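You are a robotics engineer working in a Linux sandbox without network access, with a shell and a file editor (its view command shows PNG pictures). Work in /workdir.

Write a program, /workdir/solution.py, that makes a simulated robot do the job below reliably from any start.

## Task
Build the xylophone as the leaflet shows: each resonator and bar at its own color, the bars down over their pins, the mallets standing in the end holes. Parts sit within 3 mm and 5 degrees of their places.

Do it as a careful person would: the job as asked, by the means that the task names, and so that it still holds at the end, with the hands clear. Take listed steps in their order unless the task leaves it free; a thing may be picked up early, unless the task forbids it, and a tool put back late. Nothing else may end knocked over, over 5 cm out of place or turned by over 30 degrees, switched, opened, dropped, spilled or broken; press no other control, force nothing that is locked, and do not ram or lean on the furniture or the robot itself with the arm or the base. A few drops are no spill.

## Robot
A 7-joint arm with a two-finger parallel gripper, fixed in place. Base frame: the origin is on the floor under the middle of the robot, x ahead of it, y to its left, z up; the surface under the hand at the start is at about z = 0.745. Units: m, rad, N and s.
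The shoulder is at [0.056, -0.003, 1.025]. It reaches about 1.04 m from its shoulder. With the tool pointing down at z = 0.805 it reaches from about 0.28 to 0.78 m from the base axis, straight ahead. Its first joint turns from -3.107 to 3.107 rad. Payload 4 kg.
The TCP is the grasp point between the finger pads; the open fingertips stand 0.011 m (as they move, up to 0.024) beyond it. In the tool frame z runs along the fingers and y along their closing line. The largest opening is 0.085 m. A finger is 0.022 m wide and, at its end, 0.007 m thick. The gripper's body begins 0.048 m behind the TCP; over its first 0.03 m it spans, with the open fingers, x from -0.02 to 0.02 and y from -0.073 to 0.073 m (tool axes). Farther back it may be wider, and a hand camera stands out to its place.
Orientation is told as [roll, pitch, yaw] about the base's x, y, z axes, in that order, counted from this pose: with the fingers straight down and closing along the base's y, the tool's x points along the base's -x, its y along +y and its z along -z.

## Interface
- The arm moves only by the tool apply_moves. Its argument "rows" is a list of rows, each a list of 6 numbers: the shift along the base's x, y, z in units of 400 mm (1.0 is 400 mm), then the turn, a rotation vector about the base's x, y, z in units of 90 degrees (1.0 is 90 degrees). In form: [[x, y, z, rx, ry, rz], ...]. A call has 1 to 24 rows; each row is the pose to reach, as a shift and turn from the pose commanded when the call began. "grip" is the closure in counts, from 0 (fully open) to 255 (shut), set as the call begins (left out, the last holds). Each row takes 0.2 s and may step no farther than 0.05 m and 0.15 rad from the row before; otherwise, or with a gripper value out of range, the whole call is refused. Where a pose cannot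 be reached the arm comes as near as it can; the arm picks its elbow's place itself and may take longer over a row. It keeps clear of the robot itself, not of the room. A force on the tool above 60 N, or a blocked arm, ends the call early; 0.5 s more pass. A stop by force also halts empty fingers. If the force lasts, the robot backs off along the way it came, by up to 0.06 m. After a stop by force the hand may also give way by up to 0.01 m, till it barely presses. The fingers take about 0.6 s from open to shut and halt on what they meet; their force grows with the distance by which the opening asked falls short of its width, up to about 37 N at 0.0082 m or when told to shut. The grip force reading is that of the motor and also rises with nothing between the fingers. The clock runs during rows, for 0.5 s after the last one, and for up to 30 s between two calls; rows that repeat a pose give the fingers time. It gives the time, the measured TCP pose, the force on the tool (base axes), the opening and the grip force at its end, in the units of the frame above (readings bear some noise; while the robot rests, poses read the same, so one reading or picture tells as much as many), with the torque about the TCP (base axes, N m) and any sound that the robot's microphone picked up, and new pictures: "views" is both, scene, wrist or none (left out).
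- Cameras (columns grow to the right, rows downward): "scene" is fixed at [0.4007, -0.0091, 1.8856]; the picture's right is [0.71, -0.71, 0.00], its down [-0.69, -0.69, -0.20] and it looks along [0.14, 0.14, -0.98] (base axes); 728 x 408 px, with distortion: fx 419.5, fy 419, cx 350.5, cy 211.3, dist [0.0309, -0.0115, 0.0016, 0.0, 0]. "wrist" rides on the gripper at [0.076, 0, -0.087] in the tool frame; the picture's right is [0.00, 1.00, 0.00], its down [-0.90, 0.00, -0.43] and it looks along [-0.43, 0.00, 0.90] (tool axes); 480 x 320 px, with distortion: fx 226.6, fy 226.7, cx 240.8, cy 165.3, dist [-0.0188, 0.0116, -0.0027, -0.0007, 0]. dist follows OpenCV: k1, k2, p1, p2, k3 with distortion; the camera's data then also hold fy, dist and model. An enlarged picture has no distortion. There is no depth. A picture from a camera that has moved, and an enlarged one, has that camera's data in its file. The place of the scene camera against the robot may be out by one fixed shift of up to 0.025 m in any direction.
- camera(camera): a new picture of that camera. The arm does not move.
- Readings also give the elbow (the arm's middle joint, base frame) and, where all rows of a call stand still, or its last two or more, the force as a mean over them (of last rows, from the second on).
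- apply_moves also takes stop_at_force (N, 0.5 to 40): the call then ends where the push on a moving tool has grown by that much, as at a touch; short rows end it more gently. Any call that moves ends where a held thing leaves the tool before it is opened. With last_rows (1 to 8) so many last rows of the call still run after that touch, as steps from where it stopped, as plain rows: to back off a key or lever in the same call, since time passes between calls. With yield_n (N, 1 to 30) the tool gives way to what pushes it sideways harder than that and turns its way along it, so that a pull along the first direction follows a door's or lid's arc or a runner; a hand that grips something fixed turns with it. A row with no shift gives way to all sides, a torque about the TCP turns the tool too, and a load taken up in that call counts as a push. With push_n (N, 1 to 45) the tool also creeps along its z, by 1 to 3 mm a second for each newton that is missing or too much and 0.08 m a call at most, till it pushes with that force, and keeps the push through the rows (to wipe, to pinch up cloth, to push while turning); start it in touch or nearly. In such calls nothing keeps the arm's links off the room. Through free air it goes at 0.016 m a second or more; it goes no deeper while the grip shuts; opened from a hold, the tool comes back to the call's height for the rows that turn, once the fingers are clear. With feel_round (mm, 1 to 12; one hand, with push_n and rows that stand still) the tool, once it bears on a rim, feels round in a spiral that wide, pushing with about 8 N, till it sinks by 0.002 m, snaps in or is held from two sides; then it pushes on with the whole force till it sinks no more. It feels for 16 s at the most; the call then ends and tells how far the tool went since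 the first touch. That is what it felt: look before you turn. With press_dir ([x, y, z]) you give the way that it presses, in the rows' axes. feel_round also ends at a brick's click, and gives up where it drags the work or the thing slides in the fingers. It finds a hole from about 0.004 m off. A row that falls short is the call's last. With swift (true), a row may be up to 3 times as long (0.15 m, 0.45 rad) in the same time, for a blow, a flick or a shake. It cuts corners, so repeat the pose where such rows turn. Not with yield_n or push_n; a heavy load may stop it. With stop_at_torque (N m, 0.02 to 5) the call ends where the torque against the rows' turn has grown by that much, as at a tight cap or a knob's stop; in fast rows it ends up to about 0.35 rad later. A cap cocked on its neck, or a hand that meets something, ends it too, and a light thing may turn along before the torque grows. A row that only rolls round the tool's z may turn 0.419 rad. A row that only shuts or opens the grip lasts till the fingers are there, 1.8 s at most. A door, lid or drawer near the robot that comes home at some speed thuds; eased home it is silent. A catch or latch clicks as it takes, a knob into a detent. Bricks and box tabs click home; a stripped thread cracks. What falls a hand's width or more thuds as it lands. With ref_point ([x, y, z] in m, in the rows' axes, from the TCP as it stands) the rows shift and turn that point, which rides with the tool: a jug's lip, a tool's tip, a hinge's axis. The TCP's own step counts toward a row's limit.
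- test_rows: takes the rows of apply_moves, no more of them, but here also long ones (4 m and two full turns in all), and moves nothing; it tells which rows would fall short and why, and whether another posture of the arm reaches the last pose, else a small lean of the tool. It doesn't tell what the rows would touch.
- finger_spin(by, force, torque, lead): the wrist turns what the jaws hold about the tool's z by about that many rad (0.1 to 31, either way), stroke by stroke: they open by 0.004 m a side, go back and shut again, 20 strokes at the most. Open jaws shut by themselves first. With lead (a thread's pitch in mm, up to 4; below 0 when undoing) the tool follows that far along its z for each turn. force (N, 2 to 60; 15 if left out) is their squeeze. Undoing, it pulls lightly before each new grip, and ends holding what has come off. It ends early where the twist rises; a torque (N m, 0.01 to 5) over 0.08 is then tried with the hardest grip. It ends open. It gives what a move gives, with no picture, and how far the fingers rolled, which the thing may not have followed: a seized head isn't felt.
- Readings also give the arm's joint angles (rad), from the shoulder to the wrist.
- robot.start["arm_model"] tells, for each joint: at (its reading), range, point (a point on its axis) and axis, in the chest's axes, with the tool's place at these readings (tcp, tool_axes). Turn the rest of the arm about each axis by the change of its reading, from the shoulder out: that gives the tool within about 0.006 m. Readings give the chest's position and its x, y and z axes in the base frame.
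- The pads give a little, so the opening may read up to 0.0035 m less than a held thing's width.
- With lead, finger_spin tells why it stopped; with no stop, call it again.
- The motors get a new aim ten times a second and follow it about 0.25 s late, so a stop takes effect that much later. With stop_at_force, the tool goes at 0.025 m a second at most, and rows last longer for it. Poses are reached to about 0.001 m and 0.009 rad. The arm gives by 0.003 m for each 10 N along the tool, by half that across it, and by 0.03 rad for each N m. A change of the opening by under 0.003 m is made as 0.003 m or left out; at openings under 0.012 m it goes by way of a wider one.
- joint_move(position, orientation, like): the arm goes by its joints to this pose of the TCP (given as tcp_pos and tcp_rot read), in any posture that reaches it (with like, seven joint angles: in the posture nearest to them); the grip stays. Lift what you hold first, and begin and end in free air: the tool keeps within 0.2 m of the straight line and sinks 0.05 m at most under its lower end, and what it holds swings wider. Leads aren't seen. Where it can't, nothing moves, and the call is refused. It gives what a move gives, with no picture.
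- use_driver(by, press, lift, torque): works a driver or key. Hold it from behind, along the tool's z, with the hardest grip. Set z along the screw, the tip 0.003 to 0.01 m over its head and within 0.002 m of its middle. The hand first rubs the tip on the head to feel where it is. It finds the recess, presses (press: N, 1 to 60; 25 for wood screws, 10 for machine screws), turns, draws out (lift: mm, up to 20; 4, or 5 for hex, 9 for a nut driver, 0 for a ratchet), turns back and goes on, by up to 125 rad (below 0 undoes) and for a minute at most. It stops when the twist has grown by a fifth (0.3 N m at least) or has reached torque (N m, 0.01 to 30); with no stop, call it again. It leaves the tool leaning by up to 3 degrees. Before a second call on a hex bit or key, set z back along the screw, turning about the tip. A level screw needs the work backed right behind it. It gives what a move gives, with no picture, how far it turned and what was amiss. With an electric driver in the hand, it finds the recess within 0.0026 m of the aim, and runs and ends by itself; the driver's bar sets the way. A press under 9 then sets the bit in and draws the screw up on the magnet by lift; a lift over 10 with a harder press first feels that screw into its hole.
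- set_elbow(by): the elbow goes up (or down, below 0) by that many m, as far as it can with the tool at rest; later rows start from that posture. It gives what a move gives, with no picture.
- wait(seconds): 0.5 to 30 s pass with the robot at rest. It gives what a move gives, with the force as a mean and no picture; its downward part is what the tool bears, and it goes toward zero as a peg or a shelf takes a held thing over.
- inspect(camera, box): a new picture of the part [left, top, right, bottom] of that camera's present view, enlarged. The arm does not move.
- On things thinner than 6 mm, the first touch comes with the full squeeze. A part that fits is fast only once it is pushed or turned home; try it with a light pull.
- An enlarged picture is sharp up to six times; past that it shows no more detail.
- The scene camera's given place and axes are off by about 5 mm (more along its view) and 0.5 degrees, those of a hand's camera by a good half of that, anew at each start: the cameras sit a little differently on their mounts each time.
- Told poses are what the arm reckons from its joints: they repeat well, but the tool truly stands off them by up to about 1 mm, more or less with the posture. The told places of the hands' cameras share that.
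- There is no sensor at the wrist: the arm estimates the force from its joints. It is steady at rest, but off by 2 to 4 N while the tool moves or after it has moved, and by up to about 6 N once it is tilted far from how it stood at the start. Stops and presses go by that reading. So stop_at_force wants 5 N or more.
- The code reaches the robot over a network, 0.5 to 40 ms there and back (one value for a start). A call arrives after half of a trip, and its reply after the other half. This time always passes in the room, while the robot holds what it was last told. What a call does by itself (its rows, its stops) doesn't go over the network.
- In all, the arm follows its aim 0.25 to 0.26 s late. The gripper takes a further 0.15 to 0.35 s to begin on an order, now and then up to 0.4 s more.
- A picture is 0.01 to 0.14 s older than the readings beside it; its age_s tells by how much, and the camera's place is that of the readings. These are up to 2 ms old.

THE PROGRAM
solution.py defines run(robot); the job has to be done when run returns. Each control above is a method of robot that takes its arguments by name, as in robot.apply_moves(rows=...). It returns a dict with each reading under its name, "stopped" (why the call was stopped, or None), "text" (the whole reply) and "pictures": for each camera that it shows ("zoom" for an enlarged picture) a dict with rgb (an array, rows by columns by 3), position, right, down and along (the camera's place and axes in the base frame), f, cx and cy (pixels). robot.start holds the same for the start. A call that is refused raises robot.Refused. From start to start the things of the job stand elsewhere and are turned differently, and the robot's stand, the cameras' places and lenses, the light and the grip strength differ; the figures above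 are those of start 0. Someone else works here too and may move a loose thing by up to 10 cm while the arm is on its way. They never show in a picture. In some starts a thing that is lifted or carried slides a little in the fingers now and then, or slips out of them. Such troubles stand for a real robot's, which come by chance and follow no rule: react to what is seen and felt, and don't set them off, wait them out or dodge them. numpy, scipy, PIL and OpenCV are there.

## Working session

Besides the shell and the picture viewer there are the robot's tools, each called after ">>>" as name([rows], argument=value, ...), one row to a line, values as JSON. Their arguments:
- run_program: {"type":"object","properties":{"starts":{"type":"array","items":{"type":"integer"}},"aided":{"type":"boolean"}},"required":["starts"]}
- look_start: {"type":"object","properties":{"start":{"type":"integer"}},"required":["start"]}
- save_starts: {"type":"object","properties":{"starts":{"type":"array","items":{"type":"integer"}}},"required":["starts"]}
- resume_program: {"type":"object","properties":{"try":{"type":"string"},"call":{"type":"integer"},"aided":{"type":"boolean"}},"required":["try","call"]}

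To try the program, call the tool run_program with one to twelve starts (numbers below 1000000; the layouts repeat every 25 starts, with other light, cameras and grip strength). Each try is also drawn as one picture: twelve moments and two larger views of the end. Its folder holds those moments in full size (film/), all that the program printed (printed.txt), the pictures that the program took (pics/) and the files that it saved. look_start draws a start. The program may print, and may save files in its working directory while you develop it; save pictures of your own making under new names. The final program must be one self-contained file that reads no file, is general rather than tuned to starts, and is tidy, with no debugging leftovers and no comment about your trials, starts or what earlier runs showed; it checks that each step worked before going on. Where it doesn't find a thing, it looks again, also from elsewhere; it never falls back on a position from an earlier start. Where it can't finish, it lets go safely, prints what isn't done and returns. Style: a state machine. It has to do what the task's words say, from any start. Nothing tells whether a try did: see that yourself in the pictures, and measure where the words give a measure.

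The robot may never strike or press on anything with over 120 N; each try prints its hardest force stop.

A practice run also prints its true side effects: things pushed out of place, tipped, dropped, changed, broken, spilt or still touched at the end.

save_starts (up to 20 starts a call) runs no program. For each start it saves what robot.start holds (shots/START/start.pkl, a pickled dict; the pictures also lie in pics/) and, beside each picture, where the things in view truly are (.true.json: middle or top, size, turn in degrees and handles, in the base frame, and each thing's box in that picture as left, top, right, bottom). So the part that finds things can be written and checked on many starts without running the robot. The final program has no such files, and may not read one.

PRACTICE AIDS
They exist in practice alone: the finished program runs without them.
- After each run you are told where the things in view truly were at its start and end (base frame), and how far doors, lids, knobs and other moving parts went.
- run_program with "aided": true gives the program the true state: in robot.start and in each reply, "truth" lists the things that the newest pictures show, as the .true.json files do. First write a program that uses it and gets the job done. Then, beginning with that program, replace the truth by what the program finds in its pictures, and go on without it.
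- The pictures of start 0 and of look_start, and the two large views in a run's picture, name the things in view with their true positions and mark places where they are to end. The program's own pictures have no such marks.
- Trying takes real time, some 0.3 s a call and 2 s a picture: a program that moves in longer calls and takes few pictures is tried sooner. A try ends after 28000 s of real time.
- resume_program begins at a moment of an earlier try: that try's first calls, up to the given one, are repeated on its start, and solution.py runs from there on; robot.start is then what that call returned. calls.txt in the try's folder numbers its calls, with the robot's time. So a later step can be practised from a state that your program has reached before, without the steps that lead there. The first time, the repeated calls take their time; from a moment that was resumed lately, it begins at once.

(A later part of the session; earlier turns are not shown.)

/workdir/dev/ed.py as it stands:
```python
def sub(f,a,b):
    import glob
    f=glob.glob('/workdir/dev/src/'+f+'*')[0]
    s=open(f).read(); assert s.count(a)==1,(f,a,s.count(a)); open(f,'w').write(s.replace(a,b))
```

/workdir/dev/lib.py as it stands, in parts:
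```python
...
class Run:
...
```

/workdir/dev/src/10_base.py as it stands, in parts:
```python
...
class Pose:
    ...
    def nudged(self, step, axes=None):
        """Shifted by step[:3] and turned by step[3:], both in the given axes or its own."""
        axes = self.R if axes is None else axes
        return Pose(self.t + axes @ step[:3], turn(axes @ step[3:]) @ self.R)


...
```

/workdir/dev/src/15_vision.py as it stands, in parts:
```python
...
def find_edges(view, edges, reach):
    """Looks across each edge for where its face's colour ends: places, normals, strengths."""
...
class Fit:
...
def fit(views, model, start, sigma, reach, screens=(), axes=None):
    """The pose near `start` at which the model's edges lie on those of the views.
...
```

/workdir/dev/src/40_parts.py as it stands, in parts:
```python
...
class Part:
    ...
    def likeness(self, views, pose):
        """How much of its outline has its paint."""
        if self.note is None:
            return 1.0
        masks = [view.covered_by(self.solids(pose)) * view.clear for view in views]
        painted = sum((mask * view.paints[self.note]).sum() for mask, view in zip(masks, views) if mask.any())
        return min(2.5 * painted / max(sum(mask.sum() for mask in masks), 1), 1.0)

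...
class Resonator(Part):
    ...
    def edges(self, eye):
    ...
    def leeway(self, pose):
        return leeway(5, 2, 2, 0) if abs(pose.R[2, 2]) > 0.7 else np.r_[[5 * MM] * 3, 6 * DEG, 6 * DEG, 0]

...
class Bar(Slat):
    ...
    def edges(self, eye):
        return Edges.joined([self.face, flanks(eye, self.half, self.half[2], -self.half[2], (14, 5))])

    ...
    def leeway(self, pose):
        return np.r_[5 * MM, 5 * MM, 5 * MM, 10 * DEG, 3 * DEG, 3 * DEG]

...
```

```bash
cd /workdir/dev && cat src/70_build.py
```

```text
# ================================================================ the job
class State(Enum):
    FIND_FRAME = auto()
    CALIBRATE = auto()
    SURVEY = auto()
    SEARCH = auto()
    CHOOSE = auto()
    LOCATE = auto()
    PICK = auto()
    MOUNT = auto()
    SET_DOWN = auto()
    CHECK = auto()
    RECOVER = auto()
    REVIEW = auto()
    PARK = auto()
    END = auto()


# Where the survey looks, in the frame's axes, and the hand's heading from the frame's back.
SURVEY_STOPS = ((-0.33, -0.07, 90), (-0.30, -0.16, 0), (-0.32, 0.08, 0), (-0.10, 0.20, 0), (0, -0.14, 0),
                (0.30, -0.16, 0), (0.33, 0.06, 0), (0.30, 0.16, -90), (0.36, -0.07, -90))


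class Builder:
    """The state machine; each state's method does its work and names the next state."""
    PATIENCE, ENDURANCE = 8, 30

    def __init__(self, robot):
        self.arm, self.scene = Arm(robot), Scene()
        self.part = self.transfer = None
        self.held = None
        self.surveys = self.setbacks = 0
        self.reviewed = True

    def run(self):
        state = State.FIND_FRAME
        state = resumed(self) or state  #D
        while state is not State.END:
            snapshot(self, state)  #D
            log("%.0f #%d" % (self.arm.reading["time_s"], Counted.calls), state.name, self.part and self.part.name)  #D
            try:
                state = getattr(self, state.name.lower())()
            except (Setback, self.arm.robot.Refused) as setback:
                log("SETBACK", self.part and self.part.name, setback)  #D
                self.setbacks += 1
                state = State.END if state is State.PARK else State.RECOVER
            if self.setbacks > self.ENDURANCE and not self.held and state is not State.END:
                state = State.PARK

    # ------------------------------------------------------------ moving and measuring
    def travel(self, target, gap=None, settle=2):
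        """Goes to a pose, over whatever stands in the way."""
        points, margins = hand_points(round(max(self.arm.gap, gap or 0) / MM))
        if self.held:
            load = np.concatenate([box.surface(0.012) for box in self.part.solids(self.held)])
            points, margins = np.vstack([points, load]), np.r_[margins, np.zeros(len(load))]
        obstacles = self.scene.obstacles(self.part if self.held else None)
        self.arm.run(plan_path(self.arm.aim, target, points, margins, obstacles), gap, settle)

    def go_to_see(self, point, heading, distance, lean=0.0, sides=(0.0,), gap=None):
        """Goes to the first vantage on a point that leaves the hand clear of everything."""
        points, margins = hand_points(round(max(self.arm.gap, gap or 0) / MM))
        obstacles = self.scene.obstacles()
        self.arm.straighten()
        for farther, aside in product(np.arange(0, 0.2, 0.04), sides):
            tool = self.arm.vantage(point, heading, distance + farther, lean, aside)
            if clearance(tool @ points, obstacles, margins) > 0.025:
                break
        self.travel(tool, gap)

    def measure(self, views, starts, sigma, axes=None):
        part = self.part
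        found = best_fit(views, part.edges, starts, sigma, 3 * MM, self.scene.screens(part), axes, enough=0.85)
        RECS.append((part.name, "held" if self.held else "rest", len(PICS), len(views), starts[0], found.pose, found.support))  #D
        return found

    def follow_frame(self, view):
        """Measures the frame in a view, so that what is held can be set against it."""
        found = self.scene.fit_frame(view, around(self.scene.frame, 4 * MM), leeway(2, 0.7, 0.1, 0.5))
        log("  frame", found.support, found.count, self.scene.frame.inv @ found.pose)  #D
        if found.support < 0.5:
            raise Setback("the frame is not where it was")
        self.scene.set_frame(found.pose)

    def follow_held(self, view):
        """Measures how the part sits in the fingers."""
        expected = view.tool @ self.held
        pads = view.tool @ Pose(tip_depth(self.arm.gap) * EZ)
        slides = sorted(product((0, -4, 4, -8, 8, -13, 13), (0, 4, 8), (0, -3, 3, -7, 7, -12, 12)),
                        key=np.linalg.norm)
        starts = [pads @ Pose((x * MM, 0, z * MM), turn(EY, pitch * DEG)) @ pads.inv @ expected
                  for x, z, pitch in slides]
        if isinstance(self.part, Mallet):
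            starts[:1] = self.part.leanings(expected, 0 * EZ)
        sigma = np.r_[3 * MM, 1 * MM, 1.5 * MM, 2 * DEG, 3 * DEG, 1.5 * DEG]
        found = self.measure([view], starts, sigma, view.tool.R)
        log("  held", found.support, found.count, (view.tool.R.T @ (found.pose.t - expected.t)) / MM, view.tool.R.T @ rotvec(found.pose.R @ expected.R.T) / DEG)  #D
        if found.support < 0.4:
            raise Setback("the part is not in the fingers as it was")
        self.held, self.part.pose = view.tool.inv @ found.pose, found.pose

    def follow_neighbours(self, view):
        """Measures the loose parts around the part in work, as far as the view shows them."""
        for other in self.scene.loose:
            if other is not self.part and not other.lost and clearance(
                    other.corners(), self.part.solids(), enough=0.06) < 0.06:
                self.scene.confirm([view], other)

    def holding(self):
        return abs(self.arm.gap - self.transfer.grip.width) < 0.0055

    def let_go(self):
        """Opens the fingers and draws them up off the part."""
        self.arm.grip(self.transfer.grip.release)
        self.held = None
        self.arm.run(chain(self.arm.aim, (backed_off(self.arm.aim, 0.02), 0.01),
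                           (within_reach(backed_off(self.arm.aim, HOVER)), 0.03)))

    # ------------------------------------------------------------ finding things
    def find_frame(self):
        arm, scene = self.arm, self.scene
        score, hint = search_frame(arm.look_from_above(), np.array([0.35, 0, 0]), 0.8, scene.bars)
        hints = [hint.t] * (score > 0.35)
        if scene.frame:
            hints.insert(0, scene.frame.t)
        else:
            arm.unfold(bearing(hint.t - SHOULDER) if hints else 0.0)
        for spot in hints + [SHOULDER * EX + 0.52 * level(angle * DEG) + DECK_Z * EZ for angle in (0, -45, 45)]:
            for _ in range(2):
                arm.straighten()
                arm.move(within_reach(arm.aim.shifted(EZ * max(1.05 - arm.aim.t[2], 0))),
                         arm.vantage(spot, bearing(spot - SHOULDER), 0.34, 10 * DEG))
                view = arm.look()
                score, guess = search_frame(view, spot, 0.45, scene.bars)
                scene.set_frame(guess)
                found = scene.fit_frame(view, around(guess, 4 * MM), leeway(5, 5, 0, 2), Slat)
                log("  seek", score, found.support, found.count, found.pose)  #D
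                if found.support > 0.6 and found.count > 80:
                    scene.set_frame(found.pose)
                    return State.CALIBRATE if arm.mount is arm.told_mount else State.SURVEY
                if score < 0.35:
                    break
                spot = guess.t
        return State.PARK

    def calibrate(self):
        """Finds how the camera truly sits on the hand, from five views of the frame."""
        arm, frame = self.arm, self.scene.frame
        deck = Box(frame, np.array([*DECK_HALF, 0])).corners()
        tools, sightings = [], []
        for along, twist, lean in ((-0.1, 0, 17), (0, 80, 0), (0, 0, 0), (0, -80, 0), (0.1, 0, 17)):
            R = down(frame.yaw + (90 + twist) * DEG, frame.R[:, 0] * lean * DEG)
            arm.move(within_reach(Pose(frame @ (along * EX) - 0.15 * R[:, 2], R)), settle=4)
            view = arm.look(deck)
            found = self.scene.fit_frame(view, around(frame, 5 * MM, 10 * MM, 15 * MM), leeway(5, 4, 0, 2))
            found = self.scene.fit_frame(view, [found.pose], leeway(5, 5, 2, 2))
            if found.support < 0.6:
                raise Setback("the frame is not where it was")
            tools.append(view.tool)
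            sightings.append(view.camera.inv @ found.pose)
        mount, frame, worst = calibrate(arm.told_mount, tools, sightings, frame)
        log("  calibrated", worst / MM, (arm.told_mount.inv @ mount).t / MM, frame)  #D
        if worst > 2 * MM:
            raise Setback("the views of the frame disagree")
        arm.mount, self.scene.frame = mount, frame
        return State.SURVEY

    def survey(self):
        """Looks over the whole table, from other places each time."""
        arm, frame = self.arm, self.scene.frame
        shift = 0.07 * level(2.4 * self.surveys) * (self.surveys > 0)
        self.surveys += 1
        arm.move(within_reach(arm.aim.shifted(EZ * max(1.07 - arm.aim.t[2], 0))), gap=0.085, settle=0)
        views = []
        for along, across, twist in SURVEY_STOPS:
            point = frame @ (np.array([along, across, -DECK_HEIGHT]) + shift)
            arm.straighten()
            arm.move(arm.vantage(point, frame.yaw + (90 + twist) * DEG, 0.45, (25 if across > 0.18 else 8) * DEG))
            views.append(arm.look_ahead())
        self.scene.take_in(views)
        if any(part.lost for part in self.scene.parts) and self.surveys < 2:
            return State.SURVEY
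        return State.CHOOSE

    def search(self):
        """Looks from three sides around the place where a lost part was last."""
        scene = self.scene
        part = next((part for part in scene.parts if part.lost and part.pose), None)
        if part:
            spot, views = np.r_[part.pose.t[:2], TABLE_Z + 0.04], []
            for twist, aside in ((-50, 14), (0, 0), (50, -14)):
                self.go_to_see(spot, bearing(spot - SHOULDER) + twist * DEG, 0.40, sides=(aside * DEG,), gap=0.085)
                views.append(self.arm.look_ahead())
            scene.revise(Survey(views, Pose(spot), (0.3, 0.3), [scene.frame_box()]))
        return State.SURVEY if any(part.lost for part in scene.parts) else State.CHOOSE

    def choose(self):
        """Picks the next part in the leaflet's order."""
        step = next((step for step in self.scene.steps if not all(part.seat for part in step)), [])
        if not (self.reviewed or any(part.seat for part in step)):
            return State.REVIEW
        self.part = min((part for part in step if not part.seat), key=lambda part: part.setbacks // 3, default=None)
        if not self.part or self.part.setbacks >= self.PATIENCE:
            return State.PARK
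        if self.part.lost:
            self.part.setbacks += 2
            return State.SURVEY
        return State.LOCATE

    def locate(self):
        """Looks at the part from near by, plans its transfer and hovers over it."""
        arm, scene, part = self.arm, self.scene, self.part
        transfer = plan_transfer(scene, part)
        middle = part.pose @ (part.tip / 2)
        heading = (heading_and_lean(part.pose @ transfer.spin @ transfer.grip.pose)[0] if transfer
                   else bearing(middle - SHOULDER))
        inward = np.sign(np.cross(level(heading), middle - SHOULDER)[2])
        self.go_to_see(middle, heading, part.sight, sides=(inward * 20 * DEG, -inward * 20 * DEG),
                       gap=max(transfer.grip.opening, 0.05) if transfer else 0.085)
        aside = arm.look(part.corners(margin=0.012))
        starts = [start for pose in around(part.pose, 4 * MM) for start in part.variants(pose)]
        found = self.measure([aside], starts, part.leeway(part.pose))
        log("  aside", found.support, found.count, part.pose.inv @ found.pose)  #D
        if found.support < 0.45 or part.likeness([aside], found.pose) < 0.1:
            part.false_places.append(part.pose.t)
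            raise Setback("the part is not where it was")
        sight, sunk = found.pose.t - aside.camera.t, part.pose.t[2] - found.pose.t[2]
        part.pose = part.settled(found.pose.shifted(sight / sight[2] * np.clip(sunk, -3 * MM, 3 * MM)), [aside])
        self.follow_neighbours(aside)
        if part.sits_at_place(scene.frame.inv @ part.pose):
            part.seat = scene.frame.inv @ part.pose
            return State.CHOOSE
        for _ in range(3):
            transfer = self.transfer = plan_transfer(scene, part)
            if not transfer:
                raise Setback("there is no way to grip the part")
            hover = backed_off(part.pose @ transfer.spin @ transfer.grip.pose, HOVER)
            log("  plan", transfer.cost, transfer.grip.pose, "seat" if transfer.seat else transfer.goal, "tool", hover, heading_and_lean(hover)[0] / DEG)  #D
            self.travel(hover, transfer.grip.opening, settle=3)
            above = arm.look(part.corners(margin=0.008))
            found = self.measure([aside, above], part.variants(part.pose), part.leeway(part.pose))
            latest = self.measure([above], [part.grounded(part.settled(found.pose, []))], leeway(1.5, 0.3, 0.3, 0.5))
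            log("  above", found.support, latest.support, latest.count, part.pose.inv @ latest.pose, latest.pose)  #D
            if latest.support < 0.45:
                raise Setback("the part is not where it was")
            before, part.pose = part.pose, part.settled(latest.pose, [aside, above])
            if np.linalg.norm(rotvec(before.R.T @ part.pose.R)) < 5 * DEG:
                break
        return State.PICK

    # ------------------------------------------------------------ handling
    def pick(self):
        arm, part, grip = self.arm, self.part, self.transfer.grip
        part.pose = part.pose @ self.transfer.spin
        tool = part.pose @ grip.pose
        part.failed_grips.append(tool)
        arm.creep((backed_off(tool, HOVER - 0.01), 0.005), (tool, 0.005))
        short = np.linalg.norm(arm.tool.t - tool.t)
        if short > 2.5 * MM:
            raise Setback("the fingers met something on their way down")
        arm.grip(grip.width - 0.009)
        log("  gripped", arm.gap / MM, arm.reading["grip_force"], (arm.tool.t - tool.t) / MM, arm.reading["contact_force"])  #D
        if not self.holding():
            raise Setback("the fingers did not close on the part")
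        part.failed_grips.pop()
        self.held = arm.tool.inv @ part.pose
        self.held.t[1] -= (self.held @ grip.pose.t)[1]
        lifted = within_reach(arm.aim.shifted(HOVER * EZ))
        arm.run(chain(arm.aim, (arm.aim.shifted(0.01 * EZ), 0.005), (lifted, 0.015)), settle=0)
        return State.MOUNT if self.transfer.seat else State.SET_DOWN

    def correction(self, goal):
        """The turn that the held part needs to lie like its goal."""
        part = self.part
        return goal.R @ part.pose.R.T if len(part.spins) < 3 else swing(part.pose.R[:, 2], goal.R[:, 2])

    def aligned(self, goal, lift, R=np.eye(3)):
        """The aim that turns the held part by R and brings its tip over that of its goal."""
        part, aim = self.part, self.arm.aim
        return Pose(goal @ part.tip + lift * EZ + R @ (aim.t - part.pose @ part.tip), R @ aim.R)

    def line_up(self, goal, lift):
        """Corrects the aim until the readings put the held part squarely over its goal.

        The arm ignores very small steps, so each correction comes by way of a detour.
        """
        arm, part = self.arm, self.part
        for attempt in range(6):
            part.pose = arm.tool @ self.held
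            miss = goal @ part.tip + lift * EZ - part.pose @ part.tip
            twist = rotvec(self.correction(goal))
            log("    line", goal.R.T @ miss / MM, (goal.R.T @ twist / DEG * 10))  #D
            slack = 1 + attempt / 5
            square = np.all(np.abs(twist) < slack * np.array([0.5 * DEG, 0.5 * DEG, part.squareness]))
            if square and np.hypot(*miss[:2]) < slack * 0.5 * MM and abs(miss[2]) < 1.5 * MM:
                return
            target = self.aligned(goal, lift, turn(twist * (not square)))
            detour = Pose(target.t + 0.004 * EZ, turn(EZ, 2 * DEG * (not square)) @ target.R)
            arm.run([*between(arm.aim, detour, 0.012, 0.05), target])

    def sight_seat(self):
        """Measures the frame and the held part in one picture; gives the part's goal."""
        arm, scene, part, seat = self.arm, self.scene, self.part, self.transfer.seat
        deck = Box(scene.frame @ Pose(seat.t * EX), np.array([0.075, 0.05, 0])).corners()
        view = arm.look(np.vstack([deck, part.corners(arm.tool @ self.held, 0.012)]))
        part.pose = view.tool @ self.held
        self.follow_frame(view)
        self.follow_held(view)
        return scene.frame @ seat

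    def lower(self, goal):
        """Lowers the lined-up part under a force limit; True where it went all the way."""
        arm, part = self.arm, self.part
        part.pose, drop = arm.tool @ self.held, self.transfer.grip.slant.t[2]
        lift = (part.pose @ part.tip - goal @ part.tip)[2]
        aside = part.lodge * level(arm.aim.yaw)
        inside, near, home = (arm.aim.shifted((height - lift) * EZ + shift)
                              for height, shift in ((part.entry - 0.005, 0), (drop + 0.003, aside), (drop - 0.0007, aside)))
        arm.creep((inside, 0.0015), (near, 0.005), (home, 0.0015))
        part.pose = arm.tool @ self.held
        log("  lowered", goal.R.T @ (part.pose @ part.tip - goal @ part.tip) / MM, goal.R.T @ rotvec(self.correction(goal)) / DEG * 10, arm.reading["contact_force"], arm.gap / MM)  #D
        return (part.pose @ part.tip - goal @ part.tip)[2] < drop + 3 * MM

    def mount(self):
        """Carries the part over its seat, lines it up by sight and lowers it."""
        arm, part = self.arm, self.part
        goal, lift = self.scene.frame @ self.transfer.seat, part.entry + 0.004
        self.travel(goal.shifted((part.entry + HOVER / 2) * EZ) @ self.held.inv, settle=3)
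        for attempt in range(5):
            goal = self.sight_seat()
            arm.run(chain(arm.aim, (self.aligned(goal, lift, self.correction(goal)), 0.012), twist=0.05), settle=3)
            goal = self.sight_seat().shifted(1 * MM * level(2.1 * attempt) * (attempt > 1))
            self.line_up(goal, lift)
            if self.lower(goal):
                self.let_go()
                part.pose = goal
                return State.CHECK
            arm.creep((arm.aim.shifted((goal @ part.tip - part.pose @ part.tip + (lift + 0.006) * EZ) * EZ), 0.004), force=12.0)
        raise Setback("the part did not go home")

    def set_down(self):
        """Sets the part on the table, to take it anew."""
        arm, part, slant = self.arm, self.part, self.transfer.grip.slant
        goal = self.transfer.goal @ slant
        self.travel(goal.shifted(HOVER / 2 * EZ) @ self.held.inv, settle=3)
        self.follow_held(arm.look(part.corners(arm.tool @ self.held, 0.012)))
        closing = arm.tool.R[:, 1]
        arm.creep((self.aligned(goal, 0.012, turn(closing, closing @ rotvec(self.correction(goal)))), 0.005))
        arm.creep((arm.aim.shifted(-0.020 * EZ), 0.0015), force=5.0)
        part.pose = part.settled(arm.tool @ self.held @ slant.inv, [])
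        log("  set down", goal.inv @ part.pose, arm.reading["contact_force"])  #D
        self.let_go()
        part.setbacks += 1
        return State.LOCATE

    def check(self):
        """Sees that the part sits at its place."""
        arm, scene, part, seat = self.arm, self.scene, self.part, self.transfer.seat
        deck = Box(scene.frame @ Pose(seat.t * EX), np.array([0.075, 0.05, 0])).corners()
        view = arm.look(np.vstack([deck, part.corners()]))
        self.follow_frame(view)
        goal = scene.frame @ seat
        found = self.measure([view], part.seatings(goal), leeway(1.5, 2, 1, 1))
        log("  check", found.support, found.count, goal.inv @ found.pose)  #D
        part.pose = found.pose
        if found.support < 0.4 or not part.sits_at_place(scene.frame.inv @ found.pose):
            raise Setback("the part does not sit at its place")
        if isinstance(part, Slat):
            part.pose = self.measure([view], [goal], leeway(1.5, 0, 0, 1)).pose
        part.seat, self.reviewed = scene.frame.inv @ part.pose, False
        return State.CHOOSE

    def recover(self):
        """Gets the hand free, with the part set down where it is still held."""
        arm, part = self.arm, self.part
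        arm.look()  #D
        arm.look_from_above()  #D
        if self.held and self.holding() and self.setbacks <= self.ENDURANCE + 1:
            self.rise()
            goal = plan_shelving(self.scene, part, self.transfer.grip)
            if goal and self.transfer.seat:
                self.transfer = Transfer(self.transfer.grip, Pose(), goal, None, 0.0)
                return State.SET_DOWN
        self.free_hand()
        if part and not part.seat:
            part.lost = True
            part.setbacks += 1
        return State.FIND_FRAME if arm.mount is arm.told_mount else State.REVIEW

    def rise(self):
        """Draws the hand up, giving up where it meets something."""
        self.arm.creep((within_reach(backed_off(self.arm.aim, HOVER)), 0.005), force=15.0)

    def free_hand(self):
        """Lets go of what is held once it rests on something, and draws the hand up."""
        arm = self.arm
        if self.held:
            self.part.pose = arm.tool @ self.held
            if self.holding():
                arm.creep((arm.aim.shifted((TABLE_Z - self.part.corners()[:, 2].min() - 0.01) * EZ), 0.004))
                self.part.pose = arm.tool @ self.held
            self.held = None
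        if self.transfer and arm.gap < self.transfer.grip.opening - 2 * MM:
            arm.grip(self.transfer.grip.opening)
        self.rise()

    def review(self):
        """Sees that the frame is where it was and that the mounted parts sit at their places."""
        arm, scene = self.arm, self.scene
        views = []
        for side in (-1, 1):
            half = Box(scene.frame @ Pose(side * 0.09 * EX), np.array([0.11, 0.09, 0.02]))
            self.go_to_see(half.pose.t, scene.frame.yaw + 90 * DEG, 0.30, 5 * DEG, gap=0.085)
            views.append(arm.look(half.corners()))
            found = scene.fit_frame(views[-1], around(scene.frame, 4 * MM), leeway(2, 0.7, 0.1, 0.5))
            log("  frame", found.support, found.count, scene.frame.inv @ found.pose)  #D
            if found.support < 0.5:
                self.setbacks += 1
                return State.FIND_FRAME
            scene.set_frame(found.pose)
        for part in scene.mounted:
            if isinstance(part, (Bar, Mallet)) or not scene.bars:
                scene.confirm(views, part)
        self.reviewed = True
        return State.SEARCH if any(part.lost for part in scene.parts) else State.CHOOSE

    def park(self):
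        """Leaves the hand empty and clear of everything."""
        arm = self.arm
        self.free_hand()
        arm.move(within_reach(arm.aim.shifted(EZ * max(1.1 - arm.aim.t[2], 0))))
        ahead = bearing(arm.aim.t - SHOULDER)
        arm.move(Pose(SHOULDER * EX + 0.32 * level(ahead) + 1.12 * EZ, down(ahead)))
        return State.END


def run(robot):
    global LOGF  #D
    LOGF = open("log.txt", "w")  #D
    robot = Counted(robot)  #D
    builder = Builder(robot)
    try:  #D
        builder.run()  #DD
    finally:  #D
        plain = lambda x: (x.t, x.R) if isinstance(x, Pose) else x  #D
        pickle.dump(dict(pics=[tuple(map(plain, p)) for p in PICS], recs=[tuple(map(plain, p)) for p in RECS], snaps=SNAPS), open("dev.pkl", "wb"))  #D
    undone = [part.name for part in builder.scene.loose]
    print("Not mounted: " + ", ".join(undone) if undone else "The xylophone is built.")
```

```bash
cd /workdir/dev && cat lib.py wb.py q.py res.sh ed.py build.py; ls /workdir/runs | tail -30
```

```text
import pickle,glob,sys,time,os
import numpy as np,cv2
SRC=sorted(glob.glob('/workdir/dev/src/[0-9]*.py'))
for _f in SRC: exec(compile(open(_f).read(),_f,'exec'))
np.set_printoptions(precision=2,suppress=True,linewidth=150)
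def mkview(v):
    return View(v,Pose(*v['cam']),Pose(*v['tool']),v.get('gap',.085))
def survey(s,run='010'):
    d=pickle.load(open(f'/workdir/runs/{run if s else "009"}_start{s}/survey.pkl','rb'))
    return [mkview(v) for v in d['views']],Pose(*d['F']),d['truth']
SETS=[0,2,3,7,12,13,17,18,20,1,6,16,21]
def show(im,f='a'): cv2.imwrite(f'/workdir/pics/{f}.png',np.ascontiguousarray(im[:,:,::-1]))
def tile(ims,n):
    ims=list(ims)
    while len(ims)%n: ims.append(ims[0]*0)
    return np.vstack([np.hstack(ims[i:i+n]) for i in range(0,len(ims),n)])
def overlay(view,pts,k=2,col=(0,255,0),im=None):
    if im is None: im=cv2.resize(view.rgb,None,fx=k,fy=k,interpolation=cv2.INTER_CUBIC)
    for p in view.project(np.atleast_2d(pts)):
        if np.all(np.abs(p)<3000): cv2.circle(im,tuple(np.round(((p+.5)*k-.5)*16).astype(int)),14,col,-1,cv2.LINE_AA,4)
    return im
import json
def rundir(r): return glob.glob(f'/workdir/runs/{r}*')[0] if '_' not in r else f'/workdir/runs/{r}'
class Run:
    def __init__(s,r):
        s.dir=rundir(r); d=pickle.load(open(s.dir+'/dev.pkl','rb')); s.pics,s.recs=d['pics'],d['recs']
        s.files=sorted(glob.glob(s.dir+'/pics/*_zoom.png'),key=lambda f:int(os.path.basename(f).split('_')[0]))[-len(s.pics):]
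    def view(s,i):
        f=s.files[i]; P=json.load(open(f[:-4]+'.json')); P['rgb']=cv2.imread(f)[:,:,::-1].copy()
        cam,tool,gap=s.pics[i]
        return View(P,Pose(*cam),Pose(*tool) if tool else None,gap)
    def rec(s,k):
        name,tag,n,nv,a,b,sup=s.recs[k]
        return partnamed(name),[s.view(i) for i in range(n-nv,n)],Pose(*a),Pose(*b),sup
def partnamed(name): return [p for p in Scene().parts if p.name==name][0]
def showfit(view,part,pose,k=1.5):
    e=part.edges(pose.inv@view.camera.t).placed(pose); e=e[view.sees(e.points)]
    im=cv2.resize(view.rgb,None,fx=k,fy=k,interpolation=cv2.INTER_CUBIC)
    if len(e.points):
        w=max(1e-3/view.pixel_size(pose.t),2); at,n,st=find_edges(view,e,w); miss=((view.project(e.points)-at)*n).sum(1)
        good=(st>.5)&(np.abs(miss)<w/2)
        if good.any(): overlay(view,e.points[good],k,(0,255,0),im)
        if (~good).any(): overlay(view,e.points[~good],k,(0,200,255),im)
    return im
def resid(view,part,pose):
    """mean outward offset (mm) of each run of edge points"""
    E=part.edges(pose.inv@view.camera.t); e=E.placed(pose); ok=view.sees(e.points); e=e[ok];E=E[ok]
    ps=view.pixel_size(pose.t); w=max(1.5e-3/ps,2); at,n,st=find_edges(view,e,w)
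    out=((at-view.project(e.points))*n).sum(1)*(view.camera.inv@e.points)[:,2]/view.f*1e3
    return E,out,st
def tri(*obs):
    A=np.zeros((3,3));b=np.zeros(3)
    for v,p in obs:
        d=unit(v.camera.R@np.r_[(np.array(p)-v.centre)/v.f,1]); M=np.eye(3)-np.outer(d,d); A+=M; b+=M@v.camera.t
    return np.linalg.solve(A,b)
def snap(r,call=None):
    S=pickle.load(open(rundir(r)+'/dev.pkl','rb'))['snaps']; d=S[call or max(k for k in S if k!='start')]
    s=Scene(); thaw_scene(s,d); return s
def ortho(view,pose,half,step=.1e-3):
    g=grid_on(pose,half,step)[::-1]; return view.read(view.project(g),view.rgb)
LOGF=open(os.devnull,'w') if os.environ.get('Q') else None
from lib import *
def cases():
    for r in ['031_start100','031_start102','031_start103','031_start106','031_start107','031_start112','028_start101','028_start104','028_start108']:
        R=Run(r); S=pickle.load(open(R.dir+'/dev.pkl','rb'))['snaps']; k=min(k for k in S if k!='start' and S[k]['state']=='LOCATE')
        s=snap(r,k); yield r[-3:],[R.view(i) for i in range(7,16)],s
    for n in SETS:
        V,F,T=survey(n); s=Scene(); s.frame=F; 
        f=f'/workdir/dev/scene{n}.pkl'
        if not os.path.exists(f):
            s.take_in(V); pickle.dump([frozen(p.pose) for p in s.parts],open(f,'wb'))
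        for p,q in zip(s.parts,pickle.load(open(f,'rb'))): p.pose=thawed(q); p.lost=q is None
        yield str(n),V,s
# only what is unusual
import sys,glob,re
for r in sys.argv[1:]:
  for d in sorted(glob.glob(f'/workdir/runs/{r}*')):
    L=open(d+'/log.txt').read().split('\n'); print('==',d[14:],open(d+'/printed.txt').read().strip()[-110:]); st=''; nsurv=0; low={}; inS=False; out=[]
    for l in L:
        w=l.split()
        if not w: continue
        if len(w)>2 and w[1][0]=='#':
            st=' '.join(w[1:2]+[w[2][:4]]+[x[:4] for x in w[3:]]); inS=w[2]=='SURVEY' and nsurv==0; nsurv+=w[2]=='SURVEY'
            if w[2] in('SURVEY','FIND_FRAME','SET_DOWN','PUSH') and not inS and w[1]!='#0': out.append(w[0]+'s '+st)
        elif w[0]=='search':
            m=re.search(r'([\d.]+) (\d+) ([\d.]+) <',l)
            if not inS or not m or float(m.group(3))<.5: out.append('  '+l.strip()[:100])
        elif w[0] in('SETBACK','doubt','path'): out.append(st+' | '+l.strip()[:100])
        elif w[0] in('stop','stop:'):
            if 'SET_' not in st or 'force on' not in l: out.append(st+' | stop '+('force' if 'force on' in l else l[8:75])+' '+l[l.find('['):][:60])
        elif w[0] in('aside','above','frame','held','check'):
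            v=float(w[2] if w[0]=='above' else w[1])
            if v<low.get(w[0],(9,))[0]: low[w[0]]=(v,st)
            if w[0]=='held' and max(abs(float(x)) for x in re.findall(r'-?[\d.]+',' '.join(w[3:])))>2.5: out.append(st+' | '+l.strip())
            if w[0]=='check':
                x=[float(t) for t in re.findall(r'-?[\d.]+',' '.join(w[3:]))]
                if 'mall' in st: low['m'+st[:4]]=(x[4],'%.0fmm'%((x[0]**2+x[1]**2)**.5))
                elif max(map(abs,x[:2]))>1.6 or abs(x[2])>2.5 or x[4]>1.5: out.append(st+' | '+l.strip())
    for o in out[:16]: print('  ',o)
    if len(out)>16: print('   ...',len(out)-16,'more')
    print('   low:',' '.join(f'{k} {v[0]} ({v[1].split()[0]})' for k,v in low.items()))
#!/bin/bash
# res.sh RUN CALL [extra]
d=$(ls -d /workdir/runs/$1*); echo "RESUME=('$d/dev.pkl',$2)" > /tmp/resume.py; shift; shift
cd /workdir/dev; python3 build.py /tmp/resume.py "$@"; echo $d
def sub(f,a,b):
    import glob
    f=glob.glob('/workdir/dev/src/'+f+'*')[0]
    s=open(f).read(); assert s.count(a)==1,(f,a,s.count(a)); open(f,'w').write(s.replace(a,b))
import glob,sys,re
final=len(sys.argv)>1 and sys.argv[1]=='final'
files=sorted(glob.glob('/workdir/dev/src/[0-9]*.py'))
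dev=files.pop(0)
text=''.join(open(f).read() for f in files)
if final:
    out=[]
    for l in text.split('\n'):
        if l.endswith('#DD'): out.append(l[4:-5])
        elif not l.endswith('#D'): out.append(l)
    text='\n'.join(out)
else:
    text=text.replace('\nMM = 1e-3','\n'+open(dev).read()+'MM = 1e-3',1)
    for extra in sys.argv[1:]: text+='\n'+open(extra).read()
compile(text,'solution.py','exec')
open('/workdir/solution.py','w').write(text); print(len(text.split('\n')),'lines')
016_start5
017_start5
018_start5
019_start5
020_start5
021_start5
022_start5
023_start5
024_start5
025_start5
026_start5
027_start5
028_start101
028_start104
028_start108
028_start109
029_start104
030_start104
031_start100
031_start102
031_start103
031_start106
031_start107
031_start112
032_start113
032_start117
032_start118
032_start120
032_start131
032_start132
```

```bash
cd /workdir/dev && python3 - <<'EOF'
from ed import sub
sub('15','''    lit = (light > 0.6 * np.percentile(light, 90)) & (light < 250)''','''    lit = (light > max(0.6 * np.percentile(light, 90), 90)) & (light < 250)''')
sub('15','''        cast = (total + 0.01 * cast) / (share[..., None] + 0.01)''','''        cast = np.clip((total + 0.05 * cast) / (share[..., None] + 0.05), (-0.15, 0, -0.25), (0.5, 0, 0.2))''')
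EOF
Q=1 python3 - <<'EOF'
from lib import *
for r in ['032_start132','032_start131','032_start113','032_start117','032_start118','032_start120','031_start112','028_start101','028_start108']:
    R=Run(r); out=[]
    for k,rec in enumerate(R.recs):
        if rec[1]=='rest' and rec[3]==1 and rec[6]>.6:
            part,V,a,b,sup=R.rec(k)
            if part.note is not None:
                out.append((round(float(part.likeness(V,b)),2),part.name,k))
    out.sort(); print(r,out[:5])
EOF
```

```text
032_start132 [(0.49, 'pink resonator', 46), (0.76, 'purple resonator', 38), (0.84, 'yellow resonator', 12), (0.92, 'pink resonator', 44), (0.93, 'blue resonator', 32)]
032_start131 [(0.61, 'pink resonator', 48), (0.62, 'yellow resonator', 12), (0.71, 'purple resonator', 40), (0.96, 'yellow resonator', 14), (0.98, 'pink resonator', 46)]
032_start113 [(0.39, 'pink resonator', 45), (0.5, 'yellow resonator', 14), (0.64, 'pink resonator', 48), (0.71, 'orange resonator', 6), (0.74, 'purple resonator', 39)]
032_start117 [(0.62, 'pink resonator', 44), (0.84, 'pink resonator', 47), (0.86, 'yellow resonator', 12), (0.87, 'pink resonator', 42), (1.0, 'blue bar', 100)]
032_start118 [(0.24, 'purple resonator', 42), (0.35, 'yellow resonator', 12), (0.41, 'pink resonator', 50), (0.5, 'pink resonator', 53), (0.63, 'yellow resonator', 14)]
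032_start120 [(0.26, 'yellow resonator', 12), (0.41, 'yellow resonator', 14), (0.7, 'pink resonator', 55), (0.8, 'pink resonator', 44), (0.84, 'purple resonator', 36)]
031_start112 [(0.27, 'pink resonator', 48), (0.56, 'pink resonator', 51), (0.56, 'yellow resonator', 18), (0.62, 'yellow resonator', 16), (0.7, 'purple resonator', 42)]
028_start101 [(0.55, 'yellow resonator', 12), (0.83, 'yellow resonator', 14), (0.9, 'pink resonator', 44), (0.9, 'pink resonator', 47), (0.95, 'pink resonator', 42)]
028_start108 [(0.44, 'yellow resonator', 12), (0.49, 'pink resonator', 44), (0.61, 'yellow resonator', 14), (0.79, 'pink resonator', 49), (1.0, 'blue bar', 92)]
```

```bash
cd /workdir/dev && python3 - <<'EOF'
from ed import sub
sub('15','''                    found.append((view, edges.points, pixels, *find_edges(view, world, pixels)))
        count = sum(len(entry[1]) for entry in found)
        if count < 12:
            return Fit(pose)
        strength = np.concatenate([entry[5] for entry in found])
        window = np.concatenate([np.full(len(entry[1]), entry[2]) for entry in found])
''','''                    at, normal, strength = find_edges(view, world, pixels)
                    found.append((view, edges.points, at, normal))
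                    traits.append((strength, np.full(len(at), pixels), np.abs(edges.inward[:, 0]) > 0.7))
        count = sum(len(points) for _, points, _, _ in found)
        if count < 12:
            return Fit(pose)
        strength, window, crosswise = map(np.concatenate, zip(*traits))
''')
sub('15','''        pose, found = start.nudged(step, axes), []''','''        pose, found, traits = start.nudged(step, axes), [], []''')
sub('15','''                                   for view, points, _, at, normal, _ in found])''','''                                   for view, points, at, normal in found])''')
sub('15','''        support = float(np.mean(strength * (np.abs(miss) < window / 2)))
''','''        hits = strength * (np.abs(miss) < window / 2)
        support = min(hits.mean(), hits[crosswise].mean() + 0.3 if crosswise.sum() > 8 else 1)
''')
sub('15','''    the start may be off, along and about the given axes or its own.
''','''    the start may be off, along and about the given axes or its own. The support is the share of
    the edges that are found; a long part gets little from its sides where its ends are missing.
''')
EOF
Q=1 python3 - <<'EOF'
from lib import *
for r in ['032_start132','032_start131','032_start113','032_start117','032_start118','032_start120','031_start112','028_start101','028_start108']:
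    R=Run(r); out=[]
    for k,rec in enumerate(R.recs):
        if rec[3]==1 and rec[6]>.4 and ('bar' in rec[0] or 'rail' in rec[0] or k%3==0):
            part,V,a,b,sup=R.rec(k)
            f=fit(V,part.edges,b,leeway(.1,.1,.05,.05),1e-3)
            out.append((round(float(f.support-sup),2),round(sup,2),part.name,rec[1],k))
    out.sort(); print(r,out[:4])
EOF
```

```text
032_start132 [(-0.05, 0.86, 'pink bar', 'rest', 116), (-0.05, 0.86, 'pink bar', 'rest', 117), (-0.05, 0.87, 'teal bar', 'rest', 97), (-0.05, 0.87, 'yellow bar', 'rest', 84)]
032_start131 [(-0.22, 0.99, 'mallet', 'rest', 141), (-0.19, 0.83, 'green resonator', 'rest', 27), (-0.19, 0.85, 'blue resonator', 'rest', 39), (-0.19, 0.87, 'teal resonator', 'rest', 33)]
032_start113 [(-0.17, 0.94, 'pink resonator', 'rest', 48), (-0.16, 0.88, 'purple resonator', 'rest', 42), (-0.05, 0.77, 'orange resonator', 'held', 9), (0.0, 0.55, 'blue resonator', 'rest', 36)]
032_start117 [(-0.33, 0.63, 'orange bar', 'rest', 69), (-0.21, 0.51, 'orange bar', 'rest', 71), (-0.03, 0.74, 'pink bar', 'rest', 116), (-0.03, 0.86, 'green bar', 'rest', 88)]
032_start118 [(-0.23, 1.0, 'mallet', 'rest', 129), (-0.21, 0.87, 'green resonator', 'rest', 27), (-0.21, 1.0, 'mallet', 'rest', 135), (-0.06, 0.87, 'pink bar', 'rest', 122)]
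032_start120 [(-0.05, 0.93, 'teal bar', 'rest', 105), (-0.04, 0.74, 'pin rail', 'held', 68), (-0.04, 0.87, 'yellow bar', 'rest', 91), (-0.03, 0.77, 'yellow bar', 'rest', 92)]
031_start112 [(-0.25, 0.94, 'orange resonator', 'rest', 15), (-0.25, 0.96, 'yellow resonator', 'rest', 21), (-0.18, 0.85, 'green resonator', 'rest', 27), (-0.18, 0.89, 'blue resonator', 'rest', 39)]
028_start101 [(-0.21, 1.0, 'mallet', 'rest', 117), (-0.19, 0.96, 'mallet', 'rest', 123), (-0.05, 0.89, 'yellow bar', 'rest', 77), (-0.03, 0.74, 'pink bar', 'rest', 104)]
028_start108 [(-0.07, 0.91, 'pink bar', 'rest', 116), (-0.05, 0.87, 'pink bar', 'rest', 134), (-0.05, 0.89, 'pink bar', 'rest', 120), (-0.05, 0.89, 'pink bar', 'rest', 122)]
```

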